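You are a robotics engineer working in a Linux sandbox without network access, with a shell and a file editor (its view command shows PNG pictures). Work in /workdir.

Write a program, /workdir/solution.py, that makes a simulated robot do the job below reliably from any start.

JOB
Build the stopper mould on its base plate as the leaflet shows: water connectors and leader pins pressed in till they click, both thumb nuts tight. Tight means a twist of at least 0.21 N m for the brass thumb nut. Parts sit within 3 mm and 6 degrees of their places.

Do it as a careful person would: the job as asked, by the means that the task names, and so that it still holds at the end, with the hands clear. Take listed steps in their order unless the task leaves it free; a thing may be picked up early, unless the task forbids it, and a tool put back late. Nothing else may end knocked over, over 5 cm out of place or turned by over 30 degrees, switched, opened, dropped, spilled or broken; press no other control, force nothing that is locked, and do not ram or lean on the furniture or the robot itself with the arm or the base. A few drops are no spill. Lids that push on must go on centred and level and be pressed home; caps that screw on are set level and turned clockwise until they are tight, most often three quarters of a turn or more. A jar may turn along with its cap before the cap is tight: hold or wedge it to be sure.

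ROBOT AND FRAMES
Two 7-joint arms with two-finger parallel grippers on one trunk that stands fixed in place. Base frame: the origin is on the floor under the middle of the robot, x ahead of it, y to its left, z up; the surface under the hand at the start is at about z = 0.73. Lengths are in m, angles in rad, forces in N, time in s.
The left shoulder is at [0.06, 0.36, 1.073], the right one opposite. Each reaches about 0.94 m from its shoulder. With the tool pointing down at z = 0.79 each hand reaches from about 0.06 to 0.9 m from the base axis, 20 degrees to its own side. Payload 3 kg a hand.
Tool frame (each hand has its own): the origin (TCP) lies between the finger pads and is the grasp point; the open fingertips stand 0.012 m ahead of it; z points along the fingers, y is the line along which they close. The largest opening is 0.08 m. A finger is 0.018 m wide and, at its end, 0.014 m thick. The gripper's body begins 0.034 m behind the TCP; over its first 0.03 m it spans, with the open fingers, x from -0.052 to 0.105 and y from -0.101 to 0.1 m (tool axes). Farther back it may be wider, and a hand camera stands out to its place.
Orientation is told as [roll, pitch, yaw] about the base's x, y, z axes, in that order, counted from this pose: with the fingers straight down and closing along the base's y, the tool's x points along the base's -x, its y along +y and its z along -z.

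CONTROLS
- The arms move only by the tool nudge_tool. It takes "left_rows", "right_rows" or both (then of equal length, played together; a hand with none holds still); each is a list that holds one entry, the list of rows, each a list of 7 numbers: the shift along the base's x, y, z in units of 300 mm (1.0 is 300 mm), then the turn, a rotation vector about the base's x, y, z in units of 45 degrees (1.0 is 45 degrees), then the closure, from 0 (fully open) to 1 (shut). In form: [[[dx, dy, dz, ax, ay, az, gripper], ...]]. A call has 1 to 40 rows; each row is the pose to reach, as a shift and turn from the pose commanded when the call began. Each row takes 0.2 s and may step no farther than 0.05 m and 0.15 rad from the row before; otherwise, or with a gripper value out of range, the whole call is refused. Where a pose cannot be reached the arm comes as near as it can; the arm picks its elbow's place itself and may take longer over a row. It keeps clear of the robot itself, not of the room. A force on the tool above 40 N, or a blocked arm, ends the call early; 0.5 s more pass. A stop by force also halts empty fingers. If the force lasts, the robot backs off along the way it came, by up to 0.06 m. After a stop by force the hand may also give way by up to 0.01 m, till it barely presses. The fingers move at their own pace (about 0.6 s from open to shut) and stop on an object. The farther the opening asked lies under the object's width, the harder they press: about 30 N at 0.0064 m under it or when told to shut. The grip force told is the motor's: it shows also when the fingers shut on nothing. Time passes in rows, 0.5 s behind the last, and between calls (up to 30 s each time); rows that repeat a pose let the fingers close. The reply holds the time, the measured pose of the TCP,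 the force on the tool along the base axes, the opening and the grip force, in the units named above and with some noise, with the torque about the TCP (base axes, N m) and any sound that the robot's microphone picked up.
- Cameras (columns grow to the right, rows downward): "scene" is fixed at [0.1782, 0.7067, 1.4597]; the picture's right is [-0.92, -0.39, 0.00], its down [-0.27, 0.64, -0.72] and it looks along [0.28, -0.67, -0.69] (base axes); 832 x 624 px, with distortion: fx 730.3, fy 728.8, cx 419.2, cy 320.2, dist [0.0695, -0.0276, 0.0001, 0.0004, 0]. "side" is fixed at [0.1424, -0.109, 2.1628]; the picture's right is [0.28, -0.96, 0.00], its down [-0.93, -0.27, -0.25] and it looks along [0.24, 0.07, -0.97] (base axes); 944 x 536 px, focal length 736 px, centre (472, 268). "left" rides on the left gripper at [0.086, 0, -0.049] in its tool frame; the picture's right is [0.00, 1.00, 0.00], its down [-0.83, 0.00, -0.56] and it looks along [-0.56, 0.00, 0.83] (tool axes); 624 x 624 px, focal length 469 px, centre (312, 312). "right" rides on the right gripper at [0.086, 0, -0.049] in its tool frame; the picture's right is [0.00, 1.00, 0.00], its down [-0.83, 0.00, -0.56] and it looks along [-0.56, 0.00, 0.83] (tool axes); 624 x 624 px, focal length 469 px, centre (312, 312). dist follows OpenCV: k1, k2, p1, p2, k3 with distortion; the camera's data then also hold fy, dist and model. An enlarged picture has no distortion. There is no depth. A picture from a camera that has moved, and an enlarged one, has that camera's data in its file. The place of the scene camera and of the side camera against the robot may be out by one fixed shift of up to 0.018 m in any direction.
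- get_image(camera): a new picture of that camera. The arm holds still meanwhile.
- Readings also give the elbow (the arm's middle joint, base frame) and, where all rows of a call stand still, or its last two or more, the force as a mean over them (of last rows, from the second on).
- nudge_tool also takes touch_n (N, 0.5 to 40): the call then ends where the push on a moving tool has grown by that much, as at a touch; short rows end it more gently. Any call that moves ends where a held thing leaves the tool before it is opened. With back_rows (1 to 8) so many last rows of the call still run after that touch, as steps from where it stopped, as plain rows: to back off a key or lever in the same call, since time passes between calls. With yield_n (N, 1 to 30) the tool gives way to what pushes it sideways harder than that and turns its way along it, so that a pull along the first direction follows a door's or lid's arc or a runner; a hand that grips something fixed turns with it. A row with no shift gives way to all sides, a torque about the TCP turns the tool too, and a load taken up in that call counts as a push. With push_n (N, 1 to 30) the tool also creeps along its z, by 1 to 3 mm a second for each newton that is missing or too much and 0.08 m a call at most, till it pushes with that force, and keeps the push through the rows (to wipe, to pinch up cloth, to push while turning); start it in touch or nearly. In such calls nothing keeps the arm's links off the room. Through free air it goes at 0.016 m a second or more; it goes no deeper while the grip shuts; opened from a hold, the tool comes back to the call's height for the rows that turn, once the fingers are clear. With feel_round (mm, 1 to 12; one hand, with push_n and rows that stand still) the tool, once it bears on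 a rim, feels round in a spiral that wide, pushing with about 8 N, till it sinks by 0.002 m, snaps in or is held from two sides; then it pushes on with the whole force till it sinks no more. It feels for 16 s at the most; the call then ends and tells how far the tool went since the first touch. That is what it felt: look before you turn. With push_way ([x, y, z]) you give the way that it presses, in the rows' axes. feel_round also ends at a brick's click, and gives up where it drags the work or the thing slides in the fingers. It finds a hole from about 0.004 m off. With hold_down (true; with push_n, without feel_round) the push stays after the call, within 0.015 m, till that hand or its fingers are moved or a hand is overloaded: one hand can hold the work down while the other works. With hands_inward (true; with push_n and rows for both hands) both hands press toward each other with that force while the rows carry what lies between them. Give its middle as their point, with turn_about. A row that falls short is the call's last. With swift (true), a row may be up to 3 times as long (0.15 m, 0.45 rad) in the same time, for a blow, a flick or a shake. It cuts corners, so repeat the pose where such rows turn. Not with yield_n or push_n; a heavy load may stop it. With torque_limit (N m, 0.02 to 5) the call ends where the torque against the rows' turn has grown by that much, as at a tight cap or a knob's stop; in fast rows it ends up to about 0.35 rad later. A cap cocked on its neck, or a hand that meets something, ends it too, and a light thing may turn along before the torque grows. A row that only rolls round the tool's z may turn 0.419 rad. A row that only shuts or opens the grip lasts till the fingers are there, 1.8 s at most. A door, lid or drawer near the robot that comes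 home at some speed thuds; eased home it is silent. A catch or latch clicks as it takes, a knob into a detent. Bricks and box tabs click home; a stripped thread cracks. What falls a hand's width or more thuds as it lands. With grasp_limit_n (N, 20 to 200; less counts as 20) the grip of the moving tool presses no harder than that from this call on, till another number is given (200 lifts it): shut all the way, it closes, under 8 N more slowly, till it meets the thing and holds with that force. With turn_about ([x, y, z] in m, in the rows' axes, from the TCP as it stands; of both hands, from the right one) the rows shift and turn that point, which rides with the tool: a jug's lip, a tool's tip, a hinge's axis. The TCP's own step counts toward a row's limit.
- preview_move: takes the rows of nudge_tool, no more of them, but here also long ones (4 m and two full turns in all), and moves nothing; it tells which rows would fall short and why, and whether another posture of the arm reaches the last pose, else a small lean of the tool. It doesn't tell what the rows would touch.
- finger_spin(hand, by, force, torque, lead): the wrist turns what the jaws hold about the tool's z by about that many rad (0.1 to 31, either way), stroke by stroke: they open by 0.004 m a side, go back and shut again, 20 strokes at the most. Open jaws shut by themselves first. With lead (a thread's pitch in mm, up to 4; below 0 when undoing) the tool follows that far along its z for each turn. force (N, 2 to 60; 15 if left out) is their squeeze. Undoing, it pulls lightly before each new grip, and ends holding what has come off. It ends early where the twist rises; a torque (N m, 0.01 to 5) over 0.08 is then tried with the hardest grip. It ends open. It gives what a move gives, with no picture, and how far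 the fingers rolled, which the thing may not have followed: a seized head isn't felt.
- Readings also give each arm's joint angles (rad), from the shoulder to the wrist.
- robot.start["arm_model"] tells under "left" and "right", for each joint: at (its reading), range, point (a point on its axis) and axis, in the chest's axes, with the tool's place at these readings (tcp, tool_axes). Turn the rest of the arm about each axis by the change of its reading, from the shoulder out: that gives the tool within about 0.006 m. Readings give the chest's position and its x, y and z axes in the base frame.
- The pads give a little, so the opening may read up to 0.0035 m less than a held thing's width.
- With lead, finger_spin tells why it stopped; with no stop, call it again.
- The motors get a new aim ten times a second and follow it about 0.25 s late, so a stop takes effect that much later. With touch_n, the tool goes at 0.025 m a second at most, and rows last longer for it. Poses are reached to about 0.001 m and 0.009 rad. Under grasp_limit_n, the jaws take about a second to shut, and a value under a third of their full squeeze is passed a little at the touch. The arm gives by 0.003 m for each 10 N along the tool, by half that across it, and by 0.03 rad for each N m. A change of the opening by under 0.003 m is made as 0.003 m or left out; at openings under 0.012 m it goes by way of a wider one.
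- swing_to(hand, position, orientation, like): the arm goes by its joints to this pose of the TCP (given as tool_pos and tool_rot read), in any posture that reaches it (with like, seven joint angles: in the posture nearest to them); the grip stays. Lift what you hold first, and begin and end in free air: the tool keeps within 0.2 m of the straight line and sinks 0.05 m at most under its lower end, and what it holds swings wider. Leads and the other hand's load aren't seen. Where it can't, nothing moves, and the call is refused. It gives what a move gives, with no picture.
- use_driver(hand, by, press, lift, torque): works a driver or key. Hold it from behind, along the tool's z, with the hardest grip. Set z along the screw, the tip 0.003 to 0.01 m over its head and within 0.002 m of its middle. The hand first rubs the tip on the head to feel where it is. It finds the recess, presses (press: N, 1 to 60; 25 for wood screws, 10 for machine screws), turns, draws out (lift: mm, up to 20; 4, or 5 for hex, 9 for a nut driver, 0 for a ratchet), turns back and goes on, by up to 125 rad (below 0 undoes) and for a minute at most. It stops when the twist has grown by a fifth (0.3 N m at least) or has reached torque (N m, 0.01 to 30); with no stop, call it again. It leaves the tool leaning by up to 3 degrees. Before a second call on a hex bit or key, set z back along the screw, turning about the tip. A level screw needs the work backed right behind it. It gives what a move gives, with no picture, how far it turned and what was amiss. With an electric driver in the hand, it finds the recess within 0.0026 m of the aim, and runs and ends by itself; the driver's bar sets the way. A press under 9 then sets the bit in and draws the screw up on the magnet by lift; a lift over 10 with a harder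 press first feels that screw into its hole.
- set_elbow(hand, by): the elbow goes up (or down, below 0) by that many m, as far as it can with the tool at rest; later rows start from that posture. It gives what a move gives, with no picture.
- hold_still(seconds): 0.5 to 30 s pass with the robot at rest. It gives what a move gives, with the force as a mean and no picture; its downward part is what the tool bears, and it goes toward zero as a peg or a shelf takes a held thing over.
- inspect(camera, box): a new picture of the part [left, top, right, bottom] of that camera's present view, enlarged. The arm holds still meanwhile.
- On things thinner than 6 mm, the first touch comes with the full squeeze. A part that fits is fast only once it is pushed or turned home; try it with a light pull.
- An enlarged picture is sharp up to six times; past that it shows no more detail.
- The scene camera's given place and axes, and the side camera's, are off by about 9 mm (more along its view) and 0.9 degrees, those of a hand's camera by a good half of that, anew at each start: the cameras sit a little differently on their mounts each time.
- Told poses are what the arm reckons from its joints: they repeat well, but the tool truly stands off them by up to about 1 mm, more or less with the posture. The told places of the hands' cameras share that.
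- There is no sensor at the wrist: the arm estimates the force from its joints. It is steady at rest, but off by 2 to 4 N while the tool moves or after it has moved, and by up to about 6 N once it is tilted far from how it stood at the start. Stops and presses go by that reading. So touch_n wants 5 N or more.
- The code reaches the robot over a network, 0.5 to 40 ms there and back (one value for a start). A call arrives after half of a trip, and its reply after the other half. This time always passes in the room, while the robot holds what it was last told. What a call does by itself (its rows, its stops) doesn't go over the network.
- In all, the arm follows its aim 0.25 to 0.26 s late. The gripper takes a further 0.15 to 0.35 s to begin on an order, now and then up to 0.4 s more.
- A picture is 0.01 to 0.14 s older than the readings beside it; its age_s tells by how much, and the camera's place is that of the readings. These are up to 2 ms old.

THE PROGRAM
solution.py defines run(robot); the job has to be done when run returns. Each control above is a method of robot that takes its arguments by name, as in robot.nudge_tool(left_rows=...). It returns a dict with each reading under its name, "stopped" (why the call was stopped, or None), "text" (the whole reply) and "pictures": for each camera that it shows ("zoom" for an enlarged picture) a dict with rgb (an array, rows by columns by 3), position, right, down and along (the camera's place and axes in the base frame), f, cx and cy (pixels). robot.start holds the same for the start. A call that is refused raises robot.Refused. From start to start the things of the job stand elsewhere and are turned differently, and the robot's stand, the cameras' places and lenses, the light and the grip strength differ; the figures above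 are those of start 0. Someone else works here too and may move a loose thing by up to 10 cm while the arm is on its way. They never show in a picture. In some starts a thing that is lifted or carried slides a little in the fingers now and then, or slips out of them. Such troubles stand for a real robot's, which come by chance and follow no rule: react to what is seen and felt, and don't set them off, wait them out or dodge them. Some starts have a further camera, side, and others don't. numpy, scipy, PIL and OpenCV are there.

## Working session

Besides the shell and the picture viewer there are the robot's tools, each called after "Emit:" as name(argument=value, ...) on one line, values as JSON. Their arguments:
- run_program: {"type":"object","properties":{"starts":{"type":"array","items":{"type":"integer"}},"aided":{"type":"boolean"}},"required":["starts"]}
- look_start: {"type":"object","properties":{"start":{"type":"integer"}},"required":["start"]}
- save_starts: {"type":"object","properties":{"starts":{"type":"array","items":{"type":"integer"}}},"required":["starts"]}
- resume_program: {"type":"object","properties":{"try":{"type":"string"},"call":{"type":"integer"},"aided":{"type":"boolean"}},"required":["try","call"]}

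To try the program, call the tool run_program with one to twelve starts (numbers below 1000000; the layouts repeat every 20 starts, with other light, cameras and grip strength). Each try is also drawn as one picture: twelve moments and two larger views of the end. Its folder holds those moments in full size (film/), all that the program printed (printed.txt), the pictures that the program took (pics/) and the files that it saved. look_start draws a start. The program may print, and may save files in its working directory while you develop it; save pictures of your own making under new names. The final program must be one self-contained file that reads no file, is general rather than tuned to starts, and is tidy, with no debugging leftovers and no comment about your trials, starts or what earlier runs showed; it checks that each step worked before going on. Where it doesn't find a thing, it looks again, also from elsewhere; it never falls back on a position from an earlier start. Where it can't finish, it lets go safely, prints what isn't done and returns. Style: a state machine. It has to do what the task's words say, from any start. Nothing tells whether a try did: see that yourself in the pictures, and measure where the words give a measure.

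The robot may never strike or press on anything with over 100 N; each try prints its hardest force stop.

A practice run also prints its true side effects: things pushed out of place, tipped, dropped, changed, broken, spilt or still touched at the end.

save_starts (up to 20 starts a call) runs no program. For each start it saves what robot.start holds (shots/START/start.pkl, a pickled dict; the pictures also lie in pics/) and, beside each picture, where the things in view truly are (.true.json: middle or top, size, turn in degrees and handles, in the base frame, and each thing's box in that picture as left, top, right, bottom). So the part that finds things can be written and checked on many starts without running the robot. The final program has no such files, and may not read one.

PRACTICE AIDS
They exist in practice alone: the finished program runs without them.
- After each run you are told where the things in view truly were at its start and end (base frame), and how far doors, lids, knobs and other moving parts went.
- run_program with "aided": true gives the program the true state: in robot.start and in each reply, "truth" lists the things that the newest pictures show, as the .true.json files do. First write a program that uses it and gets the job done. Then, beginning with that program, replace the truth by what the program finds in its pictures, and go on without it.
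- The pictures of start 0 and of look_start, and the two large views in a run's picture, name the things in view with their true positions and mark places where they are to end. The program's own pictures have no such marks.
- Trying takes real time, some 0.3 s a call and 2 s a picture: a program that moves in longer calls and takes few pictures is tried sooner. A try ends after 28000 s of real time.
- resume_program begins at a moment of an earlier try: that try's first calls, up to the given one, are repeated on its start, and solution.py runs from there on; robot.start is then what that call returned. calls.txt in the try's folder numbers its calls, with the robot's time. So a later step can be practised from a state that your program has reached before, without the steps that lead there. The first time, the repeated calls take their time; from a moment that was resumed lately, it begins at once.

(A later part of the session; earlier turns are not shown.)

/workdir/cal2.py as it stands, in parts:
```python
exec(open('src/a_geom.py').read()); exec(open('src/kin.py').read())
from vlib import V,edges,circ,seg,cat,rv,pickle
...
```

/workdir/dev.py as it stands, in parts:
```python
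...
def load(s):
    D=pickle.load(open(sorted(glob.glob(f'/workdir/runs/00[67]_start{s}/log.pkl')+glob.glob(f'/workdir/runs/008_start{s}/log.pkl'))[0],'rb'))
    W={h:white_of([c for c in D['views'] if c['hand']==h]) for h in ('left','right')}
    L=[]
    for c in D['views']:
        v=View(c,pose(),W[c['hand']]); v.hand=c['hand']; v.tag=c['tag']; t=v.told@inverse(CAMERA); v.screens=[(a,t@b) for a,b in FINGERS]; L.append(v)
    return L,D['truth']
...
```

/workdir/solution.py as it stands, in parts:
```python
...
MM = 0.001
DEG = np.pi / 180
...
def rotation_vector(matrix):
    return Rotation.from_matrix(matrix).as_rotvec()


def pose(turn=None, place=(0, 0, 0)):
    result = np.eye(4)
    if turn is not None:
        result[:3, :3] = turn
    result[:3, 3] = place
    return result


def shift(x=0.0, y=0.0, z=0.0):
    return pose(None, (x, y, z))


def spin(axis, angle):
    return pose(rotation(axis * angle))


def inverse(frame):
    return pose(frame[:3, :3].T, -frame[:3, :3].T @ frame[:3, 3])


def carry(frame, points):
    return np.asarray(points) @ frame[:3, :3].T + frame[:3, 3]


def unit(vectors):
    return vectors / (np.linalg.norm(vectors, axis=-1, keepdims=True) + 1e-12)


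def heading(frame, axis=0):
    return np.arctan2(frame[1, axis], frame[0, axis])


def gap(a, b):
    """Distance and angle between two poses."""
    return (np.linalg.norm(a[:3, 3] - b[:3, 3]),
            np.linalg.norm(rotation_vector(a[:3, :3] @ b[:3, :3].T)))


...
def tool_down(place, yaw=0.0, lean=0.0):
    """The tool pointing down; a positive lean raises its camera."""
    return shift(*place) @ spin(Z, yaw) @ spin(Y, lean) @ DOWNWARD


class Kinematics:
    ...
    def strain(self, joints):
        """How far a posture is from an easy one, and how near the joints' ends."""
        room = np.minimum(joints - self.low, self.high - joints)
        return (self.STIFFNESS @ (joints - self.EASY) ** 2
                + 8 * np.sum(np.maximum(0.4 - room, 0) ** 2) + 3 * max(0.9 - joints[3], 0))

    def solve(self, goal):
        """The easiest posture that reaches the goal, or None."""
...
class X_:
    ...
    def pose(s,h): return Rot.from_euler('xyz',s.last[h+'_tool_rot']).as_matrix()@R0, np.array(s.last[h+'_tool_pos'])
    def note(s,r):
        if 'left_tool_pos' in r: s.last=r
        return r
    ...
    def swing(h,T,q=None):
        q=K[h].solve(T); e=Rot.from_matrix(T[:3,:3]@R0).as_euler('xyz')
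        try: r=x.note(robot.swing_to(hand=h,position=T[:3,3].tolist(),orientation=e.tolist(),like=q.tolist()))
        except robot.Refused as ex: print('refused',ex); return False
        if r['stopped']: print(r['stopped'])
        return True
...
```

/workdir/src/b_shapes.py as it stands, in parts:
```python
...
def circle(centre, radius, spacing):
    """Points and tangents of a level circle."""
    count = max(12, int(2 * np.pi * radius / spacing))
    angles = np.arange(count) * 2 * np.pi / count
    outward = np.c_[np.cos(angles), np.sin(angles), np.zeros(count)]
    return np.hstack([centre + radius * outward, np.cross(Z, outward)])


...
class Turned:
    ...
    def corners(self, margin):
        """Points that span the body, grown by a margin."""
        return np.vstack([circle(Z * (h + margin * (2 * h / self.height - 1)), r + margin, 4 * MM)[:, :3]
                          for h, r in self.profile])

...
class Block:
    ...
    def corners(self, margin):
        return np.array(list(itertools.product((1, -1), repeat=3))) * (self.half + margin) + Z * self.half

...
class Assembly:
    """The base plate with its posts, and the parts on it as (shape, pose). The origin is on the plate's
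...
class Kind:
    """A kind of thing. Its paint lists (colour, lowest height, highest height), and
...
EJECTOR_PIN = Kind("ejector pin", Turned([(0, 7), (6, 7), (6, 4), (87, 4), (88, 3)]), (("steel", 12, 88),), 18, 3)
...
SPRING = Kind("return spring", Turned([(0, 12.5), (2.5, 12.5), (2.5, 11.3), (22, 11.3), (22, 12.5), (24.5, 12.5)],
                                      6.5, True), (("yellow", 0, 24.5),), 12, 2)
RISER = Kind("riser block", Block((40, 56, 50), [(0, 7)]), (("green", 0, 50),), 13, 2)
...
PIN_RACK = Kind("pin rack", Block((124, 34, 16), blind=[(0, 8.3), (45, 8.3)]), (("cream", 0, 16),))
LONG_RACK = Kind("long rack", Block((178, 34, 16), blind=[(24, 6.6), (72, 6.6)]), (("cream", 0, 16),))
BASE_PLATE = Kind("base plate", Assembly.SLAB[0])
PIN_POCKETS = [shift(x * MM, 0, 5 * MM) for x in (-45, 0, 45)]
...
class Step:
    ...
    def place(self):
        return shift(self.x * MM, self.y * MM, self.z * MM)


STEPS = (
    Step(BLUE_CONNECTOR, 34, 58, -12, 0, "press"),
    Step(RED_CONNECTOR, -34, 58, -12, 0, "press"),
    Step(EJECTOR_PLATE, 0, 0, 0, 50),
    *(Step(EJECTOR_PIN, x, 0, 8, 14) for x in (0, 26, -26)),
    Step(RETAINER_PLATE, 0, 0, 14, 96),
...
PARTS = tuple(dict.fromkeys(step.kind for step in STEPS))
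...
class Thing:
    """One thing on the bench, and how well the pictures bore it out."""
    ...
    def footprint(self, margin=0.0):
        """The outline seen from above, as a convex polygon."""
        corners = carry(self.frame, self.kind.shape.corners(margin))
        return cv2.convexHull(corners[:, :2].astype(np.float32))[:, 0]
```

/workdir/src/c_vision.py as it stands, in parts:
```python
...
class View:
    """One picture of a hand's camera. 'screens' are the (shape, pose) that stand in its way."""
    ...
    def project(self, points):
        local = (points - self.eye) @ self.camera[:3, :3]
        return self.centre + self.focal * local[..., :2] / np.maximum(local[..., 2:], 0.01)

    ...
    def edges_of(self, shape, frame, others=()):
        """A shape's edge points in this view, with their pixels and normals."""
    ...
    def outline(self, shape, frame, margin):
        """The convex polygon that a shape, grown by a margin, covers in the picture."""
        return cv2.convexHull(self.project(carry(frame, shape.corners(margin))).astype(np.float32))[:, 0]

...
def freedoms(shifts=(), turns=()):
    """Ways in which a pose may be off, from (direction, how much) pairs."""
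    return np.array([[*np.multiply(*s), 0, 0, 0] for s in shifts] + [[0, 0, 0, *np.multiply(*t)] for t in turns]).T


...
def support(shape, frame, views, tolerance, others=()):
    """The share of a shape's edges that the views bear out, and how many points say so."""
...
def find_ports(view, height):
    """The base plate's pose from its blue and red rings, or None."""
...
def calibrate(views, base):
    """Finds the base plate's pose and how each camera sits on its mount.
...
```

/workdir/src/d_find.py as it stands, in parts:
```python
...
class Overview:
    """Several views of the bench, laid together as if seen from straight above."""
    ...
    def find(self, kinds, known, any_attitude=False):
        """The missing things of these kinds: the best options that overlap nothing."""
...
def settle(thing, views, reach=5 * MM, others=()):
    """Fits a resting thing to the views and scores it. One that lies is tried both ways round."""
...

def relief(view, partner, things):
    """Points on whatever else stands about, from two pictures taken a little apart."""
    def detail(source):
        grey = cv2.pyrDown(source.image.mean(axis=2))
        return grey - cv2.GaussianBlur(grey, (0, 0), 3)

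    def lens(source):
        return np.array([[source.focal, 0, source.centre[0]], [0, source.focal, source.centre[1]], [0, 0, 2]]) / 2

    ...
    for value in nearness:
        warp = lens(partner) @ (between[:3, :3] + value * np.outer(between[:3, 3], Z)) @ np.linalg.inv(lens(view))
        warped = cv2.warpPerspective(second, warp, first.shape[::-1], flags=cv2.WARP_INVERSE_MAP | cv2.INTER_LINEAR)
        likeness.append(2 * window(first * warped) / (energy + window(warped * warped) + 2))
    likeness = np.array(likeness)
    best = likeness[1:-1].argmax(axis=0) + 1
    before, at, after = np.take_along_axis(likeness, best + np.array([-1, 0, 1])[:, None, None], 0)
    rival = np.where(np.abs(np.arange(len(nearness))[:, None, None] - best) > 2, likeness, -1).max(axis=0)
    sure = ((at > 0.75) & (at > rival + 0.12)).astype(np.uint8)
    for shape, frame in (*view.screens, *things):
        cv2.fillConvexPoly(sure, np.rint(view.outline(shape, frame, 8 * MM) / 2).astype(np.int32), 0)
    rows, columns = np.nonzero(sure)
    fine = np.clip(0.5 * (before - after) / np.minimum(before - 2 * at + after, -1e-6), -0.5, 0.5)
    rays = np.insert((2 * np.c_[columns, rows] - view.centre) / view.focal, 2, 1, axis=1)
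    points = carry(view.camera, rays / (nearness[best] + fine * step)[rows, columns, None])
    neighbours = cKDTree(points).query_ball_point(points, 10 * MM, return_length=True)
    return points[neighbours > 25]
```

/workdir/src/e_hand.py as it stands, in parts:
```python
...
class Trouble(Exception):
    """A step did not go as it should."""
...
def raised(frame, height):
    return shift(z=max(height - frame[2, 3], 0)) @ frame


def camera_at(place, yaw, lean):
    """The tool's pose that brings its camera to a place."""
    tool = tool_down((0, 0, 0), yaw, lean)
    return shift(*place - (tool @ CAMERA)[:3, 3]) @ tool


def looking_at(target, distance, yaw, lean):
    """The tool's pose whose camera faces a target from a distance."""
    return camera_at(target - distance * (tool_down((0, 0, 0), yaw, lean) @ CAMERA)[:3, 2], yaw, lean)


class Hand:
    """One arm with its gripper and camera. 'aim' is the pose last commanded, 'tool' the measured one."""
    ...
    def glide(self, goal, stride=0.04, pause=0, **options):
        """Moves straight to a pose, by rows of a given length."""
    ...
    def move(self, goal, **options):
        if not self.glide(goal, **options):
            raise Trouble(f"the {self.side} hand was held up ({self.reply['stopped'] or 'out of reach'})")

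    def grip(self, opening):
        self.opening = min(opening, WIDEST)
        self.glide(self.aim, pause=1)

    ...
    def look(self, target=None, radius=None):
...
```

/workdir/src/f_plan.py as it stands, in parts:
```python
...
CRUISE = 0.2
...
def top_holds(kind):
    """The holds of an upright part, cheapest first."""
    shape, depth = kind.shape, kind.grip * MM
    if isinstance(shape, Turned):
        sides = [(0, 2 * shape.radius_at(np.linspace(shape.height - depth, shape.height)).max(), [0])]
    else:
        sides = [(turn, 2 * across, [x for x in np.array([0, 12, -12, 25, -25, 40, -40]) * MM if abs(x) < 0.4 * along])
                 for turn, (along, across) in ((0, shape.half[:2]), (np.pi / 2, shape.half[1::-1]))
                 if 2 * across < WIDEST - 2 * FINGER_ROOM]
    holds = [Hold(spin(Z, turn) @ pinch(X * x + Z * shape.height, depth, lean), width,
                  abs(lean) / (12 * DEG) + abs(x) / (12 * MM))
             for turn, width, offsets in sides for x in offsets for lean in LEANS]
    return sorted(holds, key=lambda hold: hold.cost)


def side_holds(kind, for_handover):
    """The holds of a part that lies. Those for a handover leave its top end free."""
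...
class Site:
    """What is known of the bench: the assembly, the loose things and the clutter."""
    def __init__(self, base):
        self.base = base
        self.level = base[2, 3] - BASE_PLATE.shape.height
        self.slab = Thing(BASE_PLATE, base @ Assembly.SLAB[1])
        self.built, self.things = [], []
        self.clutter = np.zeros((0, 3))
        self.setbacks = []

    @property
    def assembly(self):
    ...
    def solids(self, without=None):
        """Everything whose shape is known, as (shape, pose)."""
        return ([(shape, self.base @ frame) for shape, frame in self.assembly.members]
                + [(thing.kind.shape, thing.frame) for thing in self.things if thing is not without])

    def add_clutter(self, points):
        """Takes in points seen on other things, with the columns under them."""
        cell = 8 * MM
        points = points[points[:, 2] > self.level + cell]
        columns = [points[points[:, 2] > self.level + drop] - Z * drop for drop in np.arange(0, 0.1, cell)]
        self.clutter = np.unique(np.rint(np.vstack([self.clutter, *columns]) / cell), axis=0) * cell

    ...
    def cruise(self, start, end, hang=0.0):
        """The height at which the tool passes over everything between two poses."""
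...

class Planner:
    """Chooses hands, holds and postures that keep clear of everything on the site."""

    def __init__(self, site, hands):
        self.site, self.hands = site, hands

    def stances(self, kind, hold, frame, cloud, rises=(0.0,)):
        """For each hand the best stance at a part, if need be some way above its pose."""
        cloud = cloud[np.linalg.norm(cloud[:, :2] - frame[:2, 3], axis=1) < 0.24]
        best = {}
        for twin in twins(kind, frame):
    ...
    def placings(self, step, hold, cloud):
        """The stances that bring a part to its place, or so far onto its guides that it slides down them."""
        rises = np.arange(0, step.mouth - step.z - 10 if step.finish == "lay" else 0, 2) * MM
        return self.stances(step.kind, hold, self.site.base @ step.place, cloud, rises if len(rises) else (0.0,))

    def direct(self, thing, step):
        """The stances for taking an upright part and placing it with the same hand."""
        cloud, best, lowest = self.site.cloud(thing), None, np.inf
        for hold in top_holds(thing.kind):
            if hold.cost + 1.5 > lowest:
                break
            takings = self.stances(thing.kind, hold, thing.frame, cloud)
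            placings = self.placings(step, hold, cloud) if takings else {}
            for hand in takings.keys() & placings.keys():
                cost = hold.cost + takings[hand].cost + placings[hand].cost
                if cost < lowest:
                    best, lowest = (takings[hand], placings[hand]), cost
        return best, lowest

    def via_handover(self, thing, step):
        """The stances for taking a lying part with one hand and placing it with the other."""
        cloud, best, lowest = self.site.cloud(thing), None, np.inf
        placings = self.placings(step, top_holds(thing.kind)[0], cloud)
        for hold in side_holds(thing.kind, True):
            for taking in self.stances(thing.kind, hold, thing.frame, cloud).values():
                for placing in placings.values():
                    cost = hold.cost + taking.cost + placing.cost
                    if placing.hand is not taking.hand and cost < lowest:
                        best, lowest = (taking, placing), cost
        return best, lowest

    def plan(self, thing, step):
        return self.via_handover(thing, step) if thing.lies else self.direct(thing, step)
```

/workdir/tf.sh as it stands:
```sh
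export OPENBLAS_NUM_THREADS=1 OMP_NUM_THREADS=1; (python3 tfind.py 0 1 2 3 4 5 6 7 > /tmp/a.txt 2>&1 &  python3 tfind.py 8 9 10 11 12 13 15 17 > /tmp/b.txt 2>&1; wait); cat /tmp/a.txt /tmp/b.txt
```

```bash
cd /workdir && python3 - <<'E'
s=open('src/b_shapes.py').read()
s=s.replace('(("yellow", 0, 24.5),), 12, 2)','(("yellow", 0, 24.5),), 9, 2)')
open('src/b_shapes.py','w').write(s)
s=open('src/f_plan.py').read()
s=s.replace("step.mouth - step.z - 10 if","step.mouth - step.z - 6 if")
s=s.replace("if abs(x) < 0.4 * along]","if abs(x) < 0.65 * along]")
s=s.replace('''        self.setbacks = []
''','''        self.setbacks = []
        self.area = None
''')
s=s.replace('''

class Planner:''','''
    def free_spots(self, thing):
        """Roomy places on the bench for a thing, the best first."""
        low, high = self.area.min(axis=0), self.area.max(axis=0)
        spots = np.array([spot for spot in itertools.product(*map(np.arange, low, high, (0.015, 0.015)))
                          if cv2.pointPolygonTest(self.area, spot, True) > 0.02])
        space = cKDTree(self.cloud(thing)[:, :2]).query(spots)[0] - np.abs(thing.kind.shape.half).max()
        merit = np.minimum(space, 0.05) - 0.06 * np.linalg.norm(spots - thing.middle[:2], axis=1)
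        chosen = []
        for i in np.argsort(-merit):
            if space[i] > 0 and len(chosen) < 6 and all(np.linalg.norm(spots[i] - s) > 0.05 for s in chosen):
                chosen.append(spots[i])
        return chosen


class Planner:''')
s+='''
    def resting(self, thing, hold, hand, step):
        """The stance that sets a held thing down on a free spot where it is easy to take again."""
        cloud, best, lowest = self.site.cloud(thing), None, np.inf
        for spot in self.site.free_spots(thing):
            for yaw in np.arange(8 if thing.lies else 4 if thing.has_heading else 1) * np.pi / 4:
                frame = shift(*spot) @ spin(Z, yaw) @ shift(*-thing.middle[:2]) @ thing.frame
                stance = self.stances(thing.kind, hold, frame, cloud).get(hand)
                if stance is not None and stance.cost < lowest:
                    cost = stance.cost + self.plan(Thing(thing.kind, frame), step, thing)[1]
                    if cost < lowest:
                        best, lowest = stance, cost
            if best is not None:
                break
        return best

    def aside(self, thing, step):
        """The stances for first moving a thing to a better spot."""
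        cloud, takings = self.site.cloud(thing), []
        for hold in side_holds(thing.kind, False) if thing.lies else top_holds(thing.kind):
            takings += self.stances(thing.kind, hold, thing.frame, cloud).values()
        for taking in sorted(takings, key=lambda stance: stance.cost + stance.hold.cost)[:3]:
            placing = self.resting(thing, taking.hold, taking.hand, step)
            if placing is not None:
                return taking, placing
        return None
'''
s=s.replace("def direct(self, thing, step):","def direct(self, thing, step, cloud):").replace("def via_handover(self, thing, step):","def via_handover(self, thing, step, cloud):")
s=s.replace('''        cloud, best, lowest = self.site.cloud(thing), None, np.inf
        for hold in top_holds''','''        best, lowest = None, np.inf
        for hold in top_holds''').replace('''        cloud, best, lowest = self.site.cloud(thing), None, np.inf
        placings =''','''        best, lowest = None, np.inf
        placings =''')
s=s.replace('''    def plan(self, thing, step):
        return self.via_handover(thing, step) if thing.lies else self.direct(thing, step)
''','''    def plan(self, thing, step, without=None):
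        """The stances for taking and for placing a thing, or None, and their cost."""
        cloud = self.site.cloud(without or thing)
        return self.via_handover(thing, step, cloud) if thing.lies else self.direct(thing, step, cloud)
''')
open('src/f_plan.py','w').write(s)
E
cat > src/g_build.py <<'E'


# ---------------------------------------------------------------- the job

LOOKOUTS = ((0.36, 0.08), (0.36, -0.15), (0.36, 0.3), (0.55, 0.08), (0.55, -0.15), (0.25, 0.08))
CALIBRATION_VIEWS = (((-0.03, 0.06), 0, (25, 15)), ((0.03, -0.06), 0, (-10, 5, 20)), ((0, 0.02), 70, (10, 0)),
                     ((0, -0.03), -90, (-5, 5)), ((0, 0.03), -90, (30, 20)), ((0.02, 0), -165, (15, 5)))
SURVEY_STATIONS = ((0.06, 0.12), (0.06, 0.38), (-0.14, 0.38), (-0.14, 0.12))
LOOK_GAP = 0.07
HOVER_GAP = 0.014
ATTEMPTS = 6


class Builder:
    """The state machine. Each state is a method that returns the next one."""

    def __init__(self, robot):
        self.robot = robot
        self.hands = [Hand(robot, side) for side in ("left", "right")]
        self.site = self.planner = None
        self.thing = self.taking = self.placing = self.carrier = self.held = None
        self.moving_aside = False
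        self.attempts = 0

    def run(self):
        state = self.locate_base
        while state is not None:
            try:
                checkpoint(self, state)  # DEV
                state = state()
            except (Trouble, self.robot.Refused) as trouble:
                print(f"{state.__name__}: {trouble}")
                state = self.recover

    @property
    def step(self):
        return STEPS[len(self.site.built)]

    # ------------------------------------------------------------ getting about

    def other(self, hand):
        return self.hands[hand is self.hands[0]]

    def park(self, hand):
        if gap(hand.aim, hand.home)[0] > 0.01:
            if self.site is not None:
                self.rise(hand, self.site.cruise(hand.aim, hand.home))
            hand.swing(hand.home)

    def rise(self, hand, height):
        if hand.aim[2, 3] < height - 0.01:
            hand.move(raised(hand.aim, height))

    def travel(self, hand, goal, posture=None, hang=0.0):
        """Goes up, across and comes to rest above a goal."""
        self.park(self.other(hand))
        height = self.site.cruise(hand.aim, goal, hang)
        self.rise(hand, height)
        hand.swing(raised(goal, height), posture)

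    def glance(self, hand, tools):
        """A picture from the first of some poses that the arm reaches with ease, or None."""
        for tool in tools:
            posture = hand.arm.solve(tool)
            if posture is not None and hand.arm.strain(posture) < 2.5:
                try:
                    hand.swing(tool, posture)
                    return hand.look()
                except Trouble as trouble:
                    print(trouble)
        return None

    def glance_down(self, hand, x, y, height):
        return self.glance(hand, [camera_at(np.array([x, y, height]), 0, lean * DEG) for lean in (20, 10, 0, 30)])

    # ------------------------------------------------------------ states: finding things

    def locate_base(self):
        """Finds the base plate and, from it, how each camera sits on its hand."""
        base = None
        for x, y in LOOKOUTS:
            hand = self.hands[y < 0]
            self.park(self.other(hand))
            view = self.glance_down(hand, x, y, 1.2 - 0.03 * self.attempts)
            base = view and find_ports(view, 0.746)
            if base is not None:
                break
        else:
            raise Trouble("the base plate is not to be seen")
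        middle = carry(base, Y * Assembly.SLAB[1][1, 3])
        views = {}
        for hand in self.hands:
            self.park(self.other(hand))
            found = [self.glance(hand, [looking_at(middle + [x, y * hand.sign, 0], 0.31 + 0.02 * self.attempts,
                                                   yaw * hand.sign * DEG, lean * DEG) for lean in leans])
                     for (x, y), yaw, leans in CALIBRATION_VIEWS]
            views[hand] = [view for view in found if view]
        result = calibrate(views, base)
        if result is None:
            raise Trouble("too few pictures show the base plate clearly")
        self.site = Site(result[0])
        self.planner = Planner(self.site, self.hands)
        for hand, mount in result[1].items():
            hand.mount = mount
        return self.survey

    def survey(self):
        """Looks over the whole bench, and maps the parts and whatever else stands there."""
        site = self.site
        x, y = site.base[:2, 3]
        pairs = []
        for hand in sorted(self.hands, key=lambda each: gap(each.aim, each.home)[0] < 0.01):
            self.park(self.other(hand))
            self.rise(hand, site.level + CRUISE)
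            for dx, dy in SURVEY_STATIONS:
                pair = [self.glance_down(hand, x + dx + step, y + (dy + step) * hand.sign, site.level + 0.36)
                        for step in (0, 0.04)]
                pairs.append([view for view in pair if view])
        overview = Overview(sum(pairs, []), site.level, np.array([x - 0.3, y - 0.62]), np.array([x + 0.4, y + 0.62]))
        site.things = overview.find([kind for kind in (*PARTS, PIN_RACK, LONG_RACK) if kind is not EJECTOR_PIN],
                                    [site.slab])
        site.things += [Thing(EJECTOR_PIN, rack.frame @ pocket)
                        for rack in site.things if rack.kind is PIN_RACK for pocket in PIN_POCKETS]
        site.area = cv2.convexHull(np.vstack([thing.footprint() for thing in (site.slab, *site.things)]))[:, 0]
        site.clutter = np.zeros((0, 3))
        for pair in pairs:
            if len(pair) == 2:
                site.add_clutter(relief(*pair, site.solids()))
        dev_survey(self, pairs)  # DEV
        return self.choose

    def search(self):
        raise Trouble("search")

    # ------------------------------------------------------------ states: building

    def choose(self):
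        """Chooses the part for the next step and how to handle it."""
        if len(self.site.built) == len(STEPS):
            return self.finish
        things = [thing for thing in self.site.things if thing.kind is self.step.kind]
        if not things:
            return self.search
        (stances, _), self.thing = min(((self.planner.plan(thing, self.step), thing) for thing in things),
                                       key=lambda option: option[0][1])
        self.moving_aside = stances is None
        if self.moving_aside:
            stances = self.planner.aside(self.thing, self.step)
        if stances is None:
            raise Trouble(f"there is no way to take the {self.thing.kind.name}")
        self.taking, self.placing = stances
        return self.take

    def take(self):
        """Looks at the part from close by, grips it and lifts it."""
        site, thing, stance = self.site, self.thing, self.taking
        hand = stance.hand
        above = shift(z=LOOK_GAP) @ stance.tool
        self.travel(hand, above, stance.posture)
        hand.opening = stance.hold.opening
        hand.move(above)
        view = hand.look(thing.middle, 0.035) if thing.lies else hand.look()
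        seen = settle(thing, [view], 4 * MM, site.solids(thing))
        dev_view("take", view, [(thing.kind.shape, seen.frame)], f"score {seen.score:.2f} moved {(seen.middle - thing.middle) * 1e3} turn {gap(seen.frame, thing.frame)[1] / DEG:.1f}")  # DEV
        if seen.score < PLAUSIBLE:
            site.things.remove(thing)
            raise Trouble(f"the {thing.kind.name} is not where it was")
        change = seen.frame @ inverse(thing.frame)
        distance, angle = gap(seen.frame, thing.frame)
        thing.frame = seen.frame
        if distance > 5 * MM or angle > 8 * DEG:
            return self.choose
        tool = change @ stance.tool
        hand.move(shift(z=LOOK_GAP - 0.01) @ tool)
        hand.move(tool, stride=5 * MM, touch_n=8)
        hand.grip(0)
        self.carrier, self.held = hand, inverse(hand.tool) @ change @ stance.frame
        site.things.remove(thing)
        self.check_grip(stance.hold)
        hand.move(shift(z=0.03) @ hand.aim, stride=8 * MM)
        self.check_grip(stance.hold)
        return self.set_aside if self.moving_aside else self.hand_over if thing.lies else self.insert

    def check_grip(self, hold):
        if not -4.5 * MM < self.carrier.width - hold.width < 2 * MM:
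            raise Trouble(f"the fingers do not hold the {self.thing.kind.name} as they should")

    @property
    def hang(self):
        """How far the held part reaches below the tool."""
        return -carry(self.carrier.aim @ self.held, self.thing.kind.shape.corners(0))[:, 2].min() + self.carrier.aim[2, 3]

    def release(self, hold):
        """Lets go and draws the fingers up."""
        hand = self.carrier
        hand.grip(hold.opening)
        self.carrier = None
        hand.move(shift(z=0.03) @ hand.aim, stride=0.01)

    def set_aside(self):
        """Sets the part down on a free spot."""
        hand, stance = self.carrier, self.placing
        self.travel(hand, stance.tool, stance.posture, self.hang)
        hand.move(shift(z=0.015) @ stance.tool)
        hand.glide(stance.tool, stride=2 * MM, touch_n=6)
        self.release(stance.hold)
        self.site.things.append(Thing(self.thing.kind, stance.frame))
        return self.choose

    def find_held(self, view):
        """Finds how the part sits in the fingers."""
        hand, shape = self.carrier, self.thing.kind.shape
        x, y, z = hand.tool[:3, :3].T
        frame = hand.tool @ self.held
        ways = freedoms([(x, 1.5 * MM), (y, MM), (z, 1.5 * MM)], [(x, 0.01), (y, 0.04), (z, 0.01)])
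        found = fit(shape, frame, [view], ways, 3 * MM, pivot=hand.tool[:3, 3])
        score = support(shape, found, [view], 0.4 * MM)[0]
        dev_view("held", view, [(shape, found)], f"score {score:.2f} shift {(found[:3, 3] - frame[:3, 3]) @ hand.tool[:3, :3] * 1e3} turn {rotation_vector(found[:3, :3] @ frame[:3, :3].T) @ hand.tool[:3, :3] / DEG}")  # DEV
        self.held = inverse(hand.tool) @ found
        return found

    def hand_over(self):
        """Passes a part that lay on its side to the other hand, which takes it by its top."""
        giver, taker, hold = self.carrier, self.placing.hand, self.placing.hold
        meeting = tool_down((0.45, 0, self.site.level + 0.28), -giver.sign * np.pi / 2, -np.pi / 4)
        self.travel(giver, meeting, hang=self.hang)
        self.check_grip(self.taking.hold)

        def grasp(frame):
            axis = frame[:3, 2]
            across = unit(np.cross(axis, np.cross(giver.tool[:3, 1], axis)))
            options = [pose(np.c_[np.cross(side * across, axis), side * across, axis], frame[:3, 3]) for side in (1, -1)]
            return max(options, key=lambda option: (option @ hold.tool)[:3, 0] @ giver.tool[:3, 2])

        taker.opening = hold.opening + 4 * MM
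        taker.swing(grasp(giver.tool @ self.held) @ hold.tool @ shift(z=-0.15))
        taker.move(taker.aim @ shift(z=0.1))
        frame = grasp(self.find_held(taker.look()))
        taker.move(frame @ hold.tool @ shift(z=-0.035))
        taker.move(frame @ hold.tool, stride=4 * MM, touch_n=8)
        taker.grip(0)
        if abs(taker.width - hold.width) > 4.5 * MM:
            raise Trouble(f"the {taker.side} hand did not get hold of the {self.thing.kind.name}")
        giver.grip(self.taking.hold.opening + 4 * MM)
        self.carrier, self.held = taker, inverse(taker.tool) @ frame
        giver.move(giver.aim @ shift(z=-0.12))
        self.check_grip(hold)
        return self.insert

    def insert(self):
        """Brings the part over its place, lines it up by sight and lowers it."""
        site, step, hand, stance = self.site, self.step, self.carrier, self.placing
        seat = site.base @ step.place
        lift = (step.mouth - step.z) * MM + HOVER_GAP - (stance.frame[2, 3] - seat[2, 3])
        hover = shift(z=lift) @ stance.tool
        self.travel(hand, hover, stance.posture, self.hang + 0.03)
        hand.move(hover)
        self.check_grip(stance.hold)
        view = hand.look()
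        found = self.find_held(view)
        ways = freedoms([(X, MM), (Y, MM), (Z, 0.5 * MM)], [(Z, 0.003)])
        base = fit(site.assembly, site.base, [view], ways, 2 * MM, [(step.kind.shape, found)], seat[:3, 3])
        dev_view("base", view, [(site.assembly, base)], f"support {support(site.assembly, base, [view], 0.4 * MM, [(step.kind.shape, found)])} shift {((base @ step.place)[:3, 3] - seat[:3, 3]) * 1e3}", [(step.kind.shape, found)])  # DEV
        if isinstance(step.kind.shape, Block):
            base = site.base
        goal = base @ inverse(site.base) @ stance.frame @ inverse(self.held)
        hand.move(shift(z=lift - 0.008) @ goal)
        seated = stance.frame[2, 3] - seat[2, 3] < MM
        hand.glide(shift(z=-1.5 * MM * seated) @ goal, stride=2 * MM, touch_n=10)
        short = hand.tool[2, 3] - goal[2, 3]
        print(f"short {short * 1e3:.1f}")  # DEV
        return {"lay": self.lay, "press": self.press, "screw": self.screw}[step.finish]

    def lay(self):
        self.release(self.placing.hold)
        return self.check

    def press(self):
        hand = self.carrier
        hand.glide(hand.aim, pause=10, push_n=28)
        self.release(self.placing.hold)
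        return self.check

    def screw(self):
        hand = self.carrier
        for _ in range(4):
            hand.note(self.robot.finger_spin(hand=hand.side, by=20, force=15, torque=0.3, lead=1.5))
        hand.aim = hand.tool
        self.release(self.placing.hold)
        return self.check

    def check(self):
        """Sees whether the part sits at its place."""
        site, step, hand = self.site, self.step, self.placing.hand
        hand.move(shift(z=0.03) @ hand.aim)
        view = hand.look()
        seat = site.base @ step.place
        ways = freedoms([(X, MM), (Y, MM), (Z, 3 * MM)], [(Z, 0.01)])
        found = fit(step.kind.shape, seat, [view], ways, 4 * MM, site.solids())
        dev_view("check", view, [(step.kind.shape, found)], f"support {support(step.kind.shape, found, [view], 0.4 * MM, site.solids())} shift {(found[:3, 3] - seat[:3, 3]) * 1e3}", site.solids())  # DEV
        site.built.append(step)
        return self.choose

    def recover(self):
        return None

    def finish(self):
        for hand in self.hands:
            self.park(hand)
        return None


def run(robot):
    Builder(robot).run()
E
cat > src/z_dev.py <<'E'


# ---------------------------------------------------------------- development only
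import pickle, time, io, base64
np.set_printoptions(precision=2, suppress=True, linewidth=170)
SHARED = {k.name: k for k in (*PARTS, PIN_RACK, LONG_RACK, BASE_PLATE)}
SHARED.update({f"step{i}": s for i, s in enumerate(STEPS)})
CALLS = [0]


class Spy:
    def __init__(self, robot):
        self.robot, self.start, self.Refused = robot, robot.start, robot.Refused

    def __getattr__(self, name):
        def call(**kw):
            CALLS[0] += 1
            r = getattr(self.robot, name)(**kw)
            self.last = r
            extra = {k: v for k, v in r.items() if not k.startswith(("left_", "right_", "chest", "text", "pictures", "truth", "time_s", "stopped"))}
            opts = {k: v for k, v in kw.items() if k in ("touch_n", "push_n", "feel_round", "by", "torque", "torque_limit", "yield_n")}
            h = kw.get("hand") or ("left" if "left_rows" in kw else "right")
            if name not in ("get_image", "inspect") and (opts or extra or r.get("stopped") or abs(r[h + "_gripper_force"] - getattr(Spy, h, 0)) > 8):
                print(f"    #{CALLS[0]} t={r['time_s']:.0f} {name} {h} {opts} z={r[h + '_tool_pos'][2]} F={r[h + '_force']} w={r[h + '_grip_width']} g={r[h + '_gripper_force']}", r.get("stopped") or "", extra or "")
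            if name not in ("get_image", "inspect"):
                setattr(Spy, h, r[h + "_gripper_force"])
            return r
        return call


class Saver(pickle.Pickler):
    def persistent_id(self, obj):
        if isinstance(obj, Spy):
            return "robot"
        if isinstance(obj, (Kind, Step)):
            return next(k for k, v in SHARED.items() if v is obj)
        if isinstance(obj, type) and obj.__name__ in globals() and obj.__module__ == Kind.__module__:
            return "class:" + obj.__name__
        return None


def restore(data, robot):
    class Loader(pickle.Unpickler):
        def persistent_load(self, key):
            return robot if key == "robot" else globals()[key[6:]] if key.startswith("class:") else SHARED[key]
    return Loader(io.BytesIO(data)).load()


def checkpoint(builder, state):
    name = state.__name__
    built = len(builder.site.built) if builder.site else -1
    if name == "choose" or name == "take":
        print(f"== #{CALLS[0]} {name} {built} {STEPS[built].kind.name if built < len(STEPS) else ''}" + (f" {builder.taking.hand.side}>{builder.placing.hand.side} aside={builder.moving_aside}" if name == "take" else "")) if name == "take" else None
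    else:
        print(f"  - #{CALLS[0]} {name}")
    for hand in builder.hands:
        hand.reply = {k: v for k, v in hand.reply.items() if k not in ("pictures", "truth")}
    with open(f"state_{CALLS[0]:04d}_{name}.pkl", "wb") as f:
        Saver(f).dump(builder)
    if STOP_AT is not None and name == "choose" and built >= STOP_AT:
        raise StopIteration


def dev_view(tag, view, items, text, others=()):
    print(f"    #{CALLS[0]} {tag}: {text}")
    im = np.clip(view.image[..., ::-1], 0, 255).astype(np.uint8).copy()
    for shape, frame in items:
        for p in view.edges_of(shape, frame, others)[1]:
            cv2.circle(im, tuple(int(x * 16) for x in p), 10, (255, 0, 255), -1, cv2.LINE_AA, 4)
    cv2.imwrite(f"dev_{CALLS[0]:04d}_{tag}.jpg", im)


def dev_survey(builder, pairs):
    site = builder.site
    print("base", site.base[:3, 3] * 1e3, heading(site.base) / DEG, "clutter", len(site.clutter))
    print(*[f"{''.join(w[0] for w in t.kind.name.split())}:{t.score:.2f}" for t in site.things])
    im = np.zeros((700, 450, 3), np.uint8)
    for pts, tint in ((site.clutter, (0.3, 0.6, 1)), (site.cloud()[len(site.clutter):], (1, 1, 0.5))):
        for p in pts[np.argsort(pts[:, 2])]:
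            cv2.circle(im, (int((p[0] - site.base[0, 3] + 0.3) * 500), int(350 - (p[1] - site.base[1, 3]) * 500)), 2, [float(c * min(255, 60 + (p[2] - site.level) * 1200)) for c in tint], -1)
    cv2.imwrite("dev_map.jpg", im)


def run(robot):
    spy = Spy(robot)
    try:
        if RESUME is None:
            Builder(spy).run()
        else:
            CALLS[0] = RESUME[1]
            builder = restore(base64.b64decode(RESUME[0]), spy)
            builder.locate_base = getattr(builder, RESUME[2])
            builder.__class__ = type("Builder", (Builder,), {"__reduce_ex__": lambda s, p: (Builder.__new__, (Builder,), {k: v for k, v in s.__dict__.items() if k != "locate_base"})}) if False else Builder
            first = builder.__dict__.pop("locate_base")
            builder.run(first)
    except StopIteration:
        pass
E
python3 - <<'E'
s=open('/workdir/src/z_dev.py').read()
a=s.index("            builder.locate_base ="); b=s.index("    except StopIteration")
s=s[:a]+"            builder.run(getattr(builder, RESUME[2]))\n"+s[b:]
s=s.replace("            Builder(spy).run()\n","            builder = Builder(spy)\n            builder.run(builder.locate_base)\n")
open('/workdir/src/z_dev.py','w').write(s)
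s=open('/workdir/src/g_build.py').read()
s=s.replace("    def run(self):\n        state = self.locate_base\n","    def run(self, state):\n").replace("    Builder(robot).run()\n","    builder = Builder(robot)\n    builder.run(builder.locate_base)\n")
open('/workdir/src/g_build.py','w').write(s)
E
cat > build.py <<'E'
"""build.py final | dev [stop=N] [resume=runs/X/state_NNNN_name.pkl] [extra=file]"""
import sys,base64,os,re
mode=sys.argv[1]; o=dict(a.split('=') for a in sys.argv[2:])
src=''.join(open(f'/workdir/src/{f}.py').read() for f in ('a_geom','kin','b_shapes','c_vision','d_find','e_hand','f_plan','g_build'))
if mode=='final':
    src=''.join(l for l in src.splitlines(True) if not l.rstrip().endswith('# DEV'))
else:
    src+=open('/workdir/src/z_dev.py').read()+f"\nSTOP_AT={o.get('stop')}\n"
    if 'resume' in o:
        m=re.search(r'state_(\d+)_(\w+)\.pkl',o['resume'])
        src+=f"RESUME=({base64.b64encode(open(o['resume'],'rb').read())!r},{int(m[1])},{o.get('state',m[2])!r})\n"
    else: src+="RESUME=None\n"
    if 'extra' in o: src+=open(o['extra']).read()
open('/workdir/solution.py','w').write(src); compile(src,'solution.py','exec'); print(len(src.splitlines()),'lines')
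E
python3 build.py dev stop=7
```

```text
1628 lines
```

Emit:
run_program(starts=[3])

```text
start 3: the program ran to its end; ended at 68 s after 61 calls; force stops 0; side effects: none; picture: runs/008_start3/film.png
truly, at the start (base frame, m): black ejector plate middle [0.384, 0.329, 0.737], turned -92.0 degrees; red retainer plate middle [0.481, 0.297, 0.735], turned 105.0 degrees; silver core plate middle [0.576, 0.347, 0.739], turned -86.0 degrees; blue clamp plate middle [0.736, 0.406, 0.735], turned -93.0 degrees; ejector pin middle [0.64, -0.117, 0.779], turned -90.0 degrees; copper core middle [0.402, -0.049, 0.747], turned -162.0 degrees; ejector pin middle [0.64, -0.162, 0.779], turned -90.0 degrees; copper core middle [0.678, -0.232, 0.747], turned 46.0 degrees; ejector pin middle [0.64, -0.207, 0.779], turned -90.0 degrees; copper core middle [0.413, -0.124, 0.747], turned -166.0 degrees; yellow return spring middle [0.617, 0.165, 0.742], turned 94.0 degrees; green riser block middle [0.445, 0.456, 0.755], turned -108.0 degrees; yellow return spring middle [0.379, 0.004, 0.742], turned -170.0 degrees; green riser block middle [0.374, 0.127, 0.755], turned 6.0 degrees; black leader pin middle [0.362, -0.342, 0.738], turned -175.0 degrees; brass thumb nut middle [0.662, 0.065, 0.744], turned -167.0 degrees
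truly, at the end (base frame, m): black ejector plate middle [0.384, 0.329, 0.737], turned -92.0 degrees; red retainer plate middle [0.481, 0.297, 0.735], turned 105.0 degrees; silver core plate middle [0.576, 0.347, 0.739], turned -86.0 degrees; blue clamp plate middle [0.736, 0.406, 0.735], turned -93.0 degrees; ejector pin middle [0.64, -0.117, 0.779], turned -90.0 degrees; copper core middle [0.402, -0.049, 0.747], turned -162.0 degrees; ejector pin middle [0.64, -0.162, 0.779], turned -90.0 degrees; copper core middle [0.678, -0.232, 0.747], turned 46.0 degrees; ejector pin middle [0.64, -0.207, 0.779], turned -90.0 degrees; copper core middle [0.413, -0.124, 0.747], turned -166.0 degrees; yellow return spring middle [0.617, 0.165, 0.742], turned 94.0 degrees; green riser block middle [0.445, 0.456, 0.755], turned -108.0 degrees; yellow return spring middle [0.379, 0.004, 0.742], turned -170.0 degrees; green riser block middle [0.374, 0.127, 0.755], turned 6.0 degrees; black leader pin middle [0.362, -0.342, 0.738], turned -175.0 degrees; brass thumb nut middle [0.662, 0.065, 0.744], turned -167.0 degrees
  - #0 locate_base
  - #28 survey
base [510.38  59.9  745.28] 89.99870750094034 clutter 8666
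lr:0.93 rb:0.92 rrp:0.91 bcp:0.91 scp:0.90 rb:0.89 bep:0.88 pr:0.88 cc:0.92 tn:0.88 rs:0.84 rs:0.83 cc:0.80 cc:0.79 tn:0.78 bc:0.76 rc:0.68 lp:0.65 lp:0.62 ep:0.00 ep:0.00 ep:0.00
choose: there is no way to take the blue connector
  - #61 recover
```

View /workdir/runs/008_start3/dev_map.jpg

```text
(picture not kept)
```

```bash
cd /workdir && cat runs/008_start3/pics/030_right.json; echo; ls runs/008_start3/pics | grep png | tr '\n' ' '; cat > off.py <<'E'
import glob,pickle,time,sys,json,os
for f in ('a_geom','kin','b_shapes','c_vision','d_find','e_hand','f_plan','g_build','z_dev'):
    exec(compile(open(f'/workdir/src/{f}.py').read(),f,'exec'))
def state(run,call=None):
    fs=sorted(glob.glob(f'/workdir/runs/{run}/state_*.pkl'))
    f=fs[-1] if call is None else [f for f in fs if int(os.path.basename(f)[6:10])<=call][-1]
    return restore(open(f,'rb').read(),None)
def getview(run,call,b,width=0.08,side=None):
    f=glob.glob(f'/workdir/runs/{run}/pics/{call:03d}_*.png')[0]; j=json.load(open(f[:-3]+'json')); j['rgb']=cv2.imread(f)[...,::-1]
    side=side or ('left' if 'left' in f else 'right'); h=[h for h in b.hands if h.side==side][0]
    v=View(j,h.mount,h.white); t=v.told@inverse(CAMERA); v.screens=[(FINGER,t@shift(0,s*(width/2+FINGER.half[1]+MM),-0.034)) for s in (1,-1)]; v.tool=t
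    return v
def calls(run): return [int(os.path.basename(f).split('_')[0]) for f in sorted(glob.glob(f'/workdir/runs/{run}/pics/*.png'))]
def draw(v,items,scale=1,others=()):
    im=cv2.resize(np.clip(v.image[...,::-1],0,255).astype(np.uint8),None,fx=scale,fy=scale,interpolation=cv2.INTER_CUBIC)
    for shape,frame in items:
        for p in v.edges_of(shape,frame,others)[1]: cv2.circle(im,tuple(int(x*16) for x in (p+.5)*scale-.5),12,(255,0,255),-1,cv2.LINE_AA,4)
    return im
E
cat > t.py <<'E'
exec(open('off.py').read())
run='008_start3'; b=state(run); C=[c for c in calls(run) if c>28]; V=[getview(run,c,b) for c in C]; ims=[]
for a,p in zip(V[::2],V[1::2]):
    t0=time.time(); P=relief(a,p,b.site.solids()); im=draw(a,[]); h=(P[:,2]-b.site.level)
    for q,z in zip(a.project(P),h):
        if z>0.008: cv2.circle(im,tuple(q.astype(int)),1,(255,0,0) if z<0.016 else (0,255,0) if z<0.06 else (0,0,255),-1)
    ims.append(cv2.resize(im,(450,450),interpolation=cv2.INTER_AREA))
print(time.time()-t0)
cv2.imwrite('v/m1.png',np.vstack([np.hstack(ims[:4]),np.hstack(ims[4:])]))
E
python3 t.py
```

```text
000_left.png 000_right.png 000_scene.png 000_side.png 003_left.png 005_left.png 008_left.png 010_left.png 013_left.png 015_left.png 017_left.png 021_right.png 023_right.png 026_right.png 028_right.png 031_right.png 033_right.png 036_right.png 038_right.png 040_right.png 042_right.png 045_right.png 047_right.png 049_right.png 051_right.png 055_left.png 057_left.png 060_left.png 062_left.png 064_left.png 066_left.png 069_left.png 071_left.png 0.17683053016662598cat: runs/008_start3/pics/030_right.json: No such file or directory
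Traceback (most recent call last):
  File "/workdir/t.py", line 9, in <module>
    cv2.imwrite('v/m1.png',np.vstack([np.hstack(ims[:4]),np.hstack(ims[4:])]))
                           ~~~~~~~~~^^^^^^^^^^^^^^^^^^^^^^^^^^^^^^^^^^^^^^^^^
ValueError: all the input array dimensions except for the concatenation axis must match exactly, but along dimension 1, the array at index 0 has size 1800 and the array at index 1 has size 2250
```

```bash
cd /workdir && head -14 runs/008_start3/calls.txt | cut -c1-200; tail -3 runs/008_start3/calls.txt | cut -c1-200; cat runs/008_start3/pics/071_left.json | tr -d ' \n'; sed -i 's/C=\[c for c in calls(run) if c>28\]/C=calls(run)[-16:]/' t.py; python3 t.py
```

```text
1 1.8 s swing_to
2 3.3 s swing_to
3 3.3 s get_image
4 4.5 s swing_to
5 4.5 s get_image
6 6.3 s swing_to
7 6.3 s get_image
8 8.0 s swing_to
9 8.0 s get_image
10 12.6 s swing_to
11 12.6 s get_image
12 14.2 s swing_to
13 14.3 s get_image
14 16.9 s swing_to
59 66.0 s get_image
60 67.7 s swing_to
61 67.7 s get_image
{"position":[0.4098,0.2192,1.0892],"right":[-0.0023,1.0,0.0022],"down":[0.9687,0.0017,0.2483],"along":[0.2483,0.0027,-0.9687],"f":469.1,"cx":312.0,"cy":312.0,"age_s":0.043}0.17007946968078613
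```

View /workdir/v/m1.png

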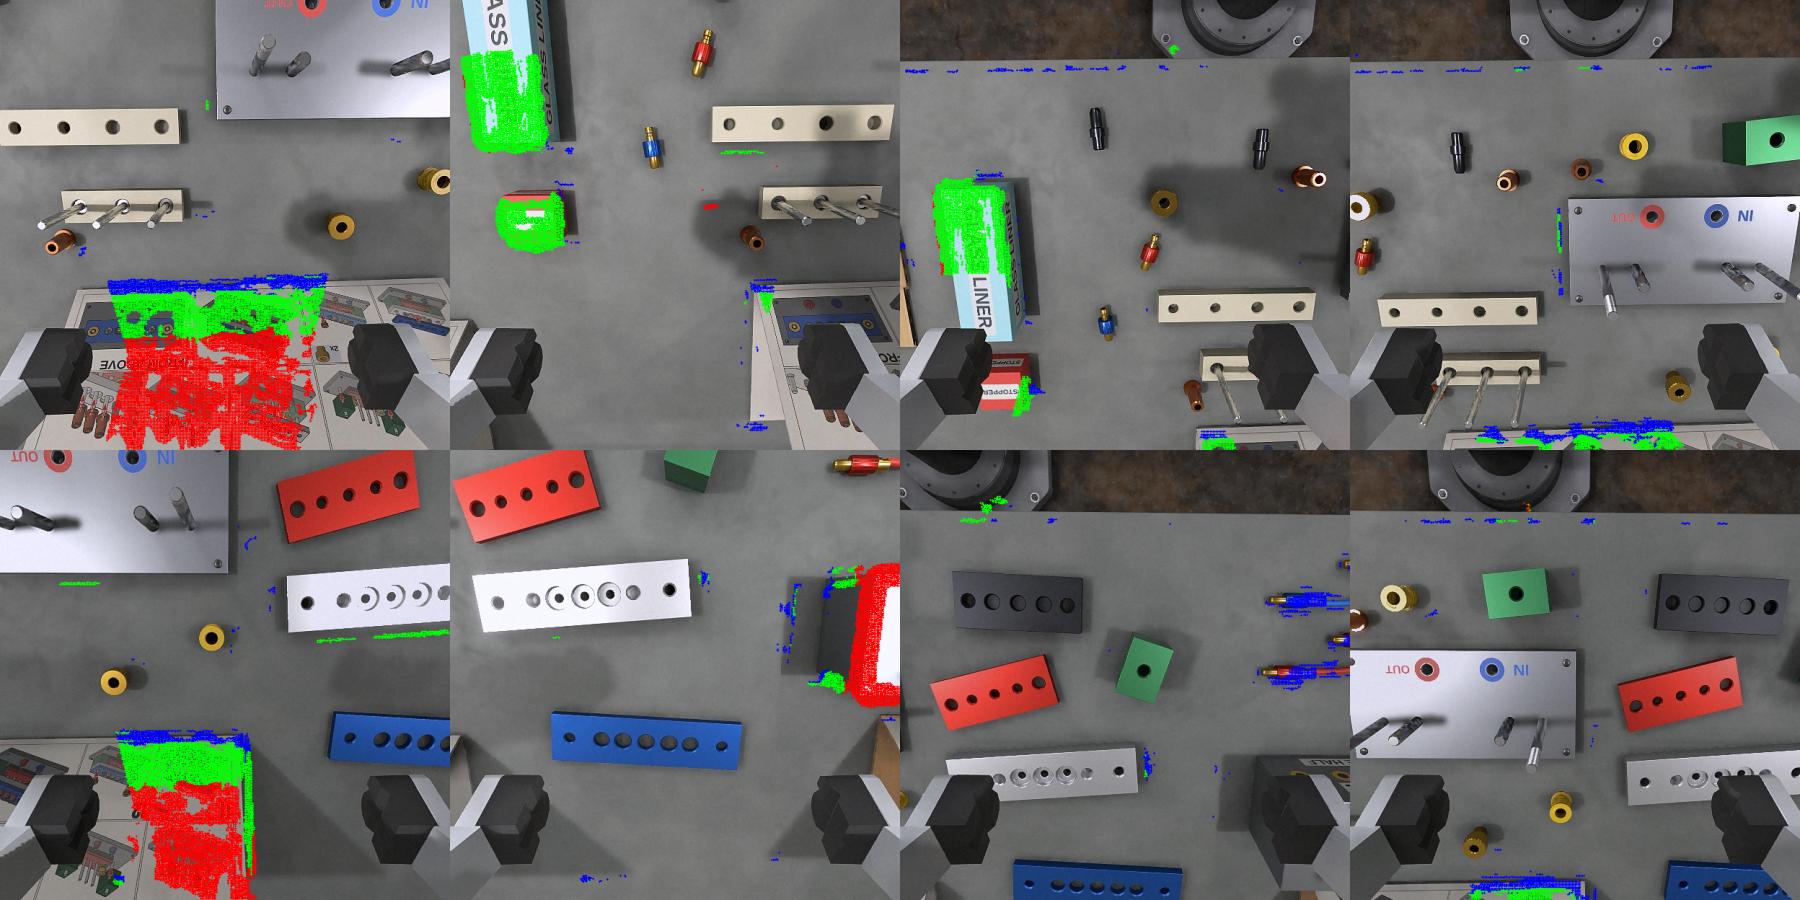

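```bash
cd /workdir && python3 - <<'E'
s=open('src/d_find.py').read()
a=s.index("    sure = ((at > 0.75)")
s=s[:a]+'''    fine = np.clip(0.5 * (before - after) / np.minimum(before - 2 * at + after, -1e-6), -0.5, 0.5)
    pixels = 2 * np.dstack(np.meshgrid(*map(np.arange, first.shape[::-1])))
    rays = np.insert((pixels - view.centre) / view.focal, 2, 1, axis=-1)
    points = carry(view.camera, rays / (nearness[best] + fine * step)[..., None])
    smooth = np.abs(best - cv2.medianBlur(best.astype(np.uint8), 9)) <= 1
    sure = ((at > 0.75) & (at > rival + 0.12) & smooth & (points[..., 2] > level + 14 * MM)).astype(np.uint8)
    for shape, frame in (*view.screens, *solids):
        cv2.fillConvexPoly(sure, np.rint(view.outline(shape, frame, 12 * MM) / 2).astype(np.int32), 0)
    _, patches, facts, _ = cv2.connectedComponentsWithStats(cv2.morphologyEx(sure, cv2.MORPH_OPEN, np.ones((3, 3))))
    return points[(patches > 0) & (facts[patches, cv2.CC_STAT_AREA] > 300)]
'''
s=s.replace("def relief(view, partner, things):","def relief(view, partner, level, solids):")
open('src/d_find.py','w').write(s)
s=open('src/a_geom.py').read(); open('src/a_geom.py','w').write(s)
s=open('src/g_build.py').read()
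s=s.replace("relief(*pair, site.solids())","relief(*pair, site.level, site.solids())")
s=s.replace("SURVEY_STATIONS = ((0.06, 0.12), (0.06, 0.38), (-0.14, 0.38), (-0.14, 0.12))","SURVEY_STATIONS = ((0.06, 0.12, 10), (0.06, 0.38, 10), (-0.14, 0.38, 20), (-0.14, 0.12, 20))")
s=s.replace("for dx, dy in SURVEY_STATIONS:","for dx, dy, lean in SURVEY_STATIONS:").replace("site.level + 0.36)\n","site.level + 0.36, lean)\n")
s=s.replace('''    def glance_down(self, hand, x, y, height):
        return self.glance(hand, [camera_at(np.array([x, y, height]), 0, lean * DEG) for lean in (20, 10, 0, 30)])''','''    def glance_down(self, hand, x, y, height, lean=20):
        return self.glance(hand, [camera_at(np.array([x, y, height]), 0, (lean + more) * DEG)
                                  for more in (0, -10, 10, -20)])''')
open('src/g_build.py','w').write(s)
s=open('src/f_plan.py').read()
s=s.replace("        points = points[points[:, 2] > self.level + cell]\n","")
open('src/f_plan.py','w').write(s)
E
python3 build.py dev stop=7
```

```text
1629 lines
```

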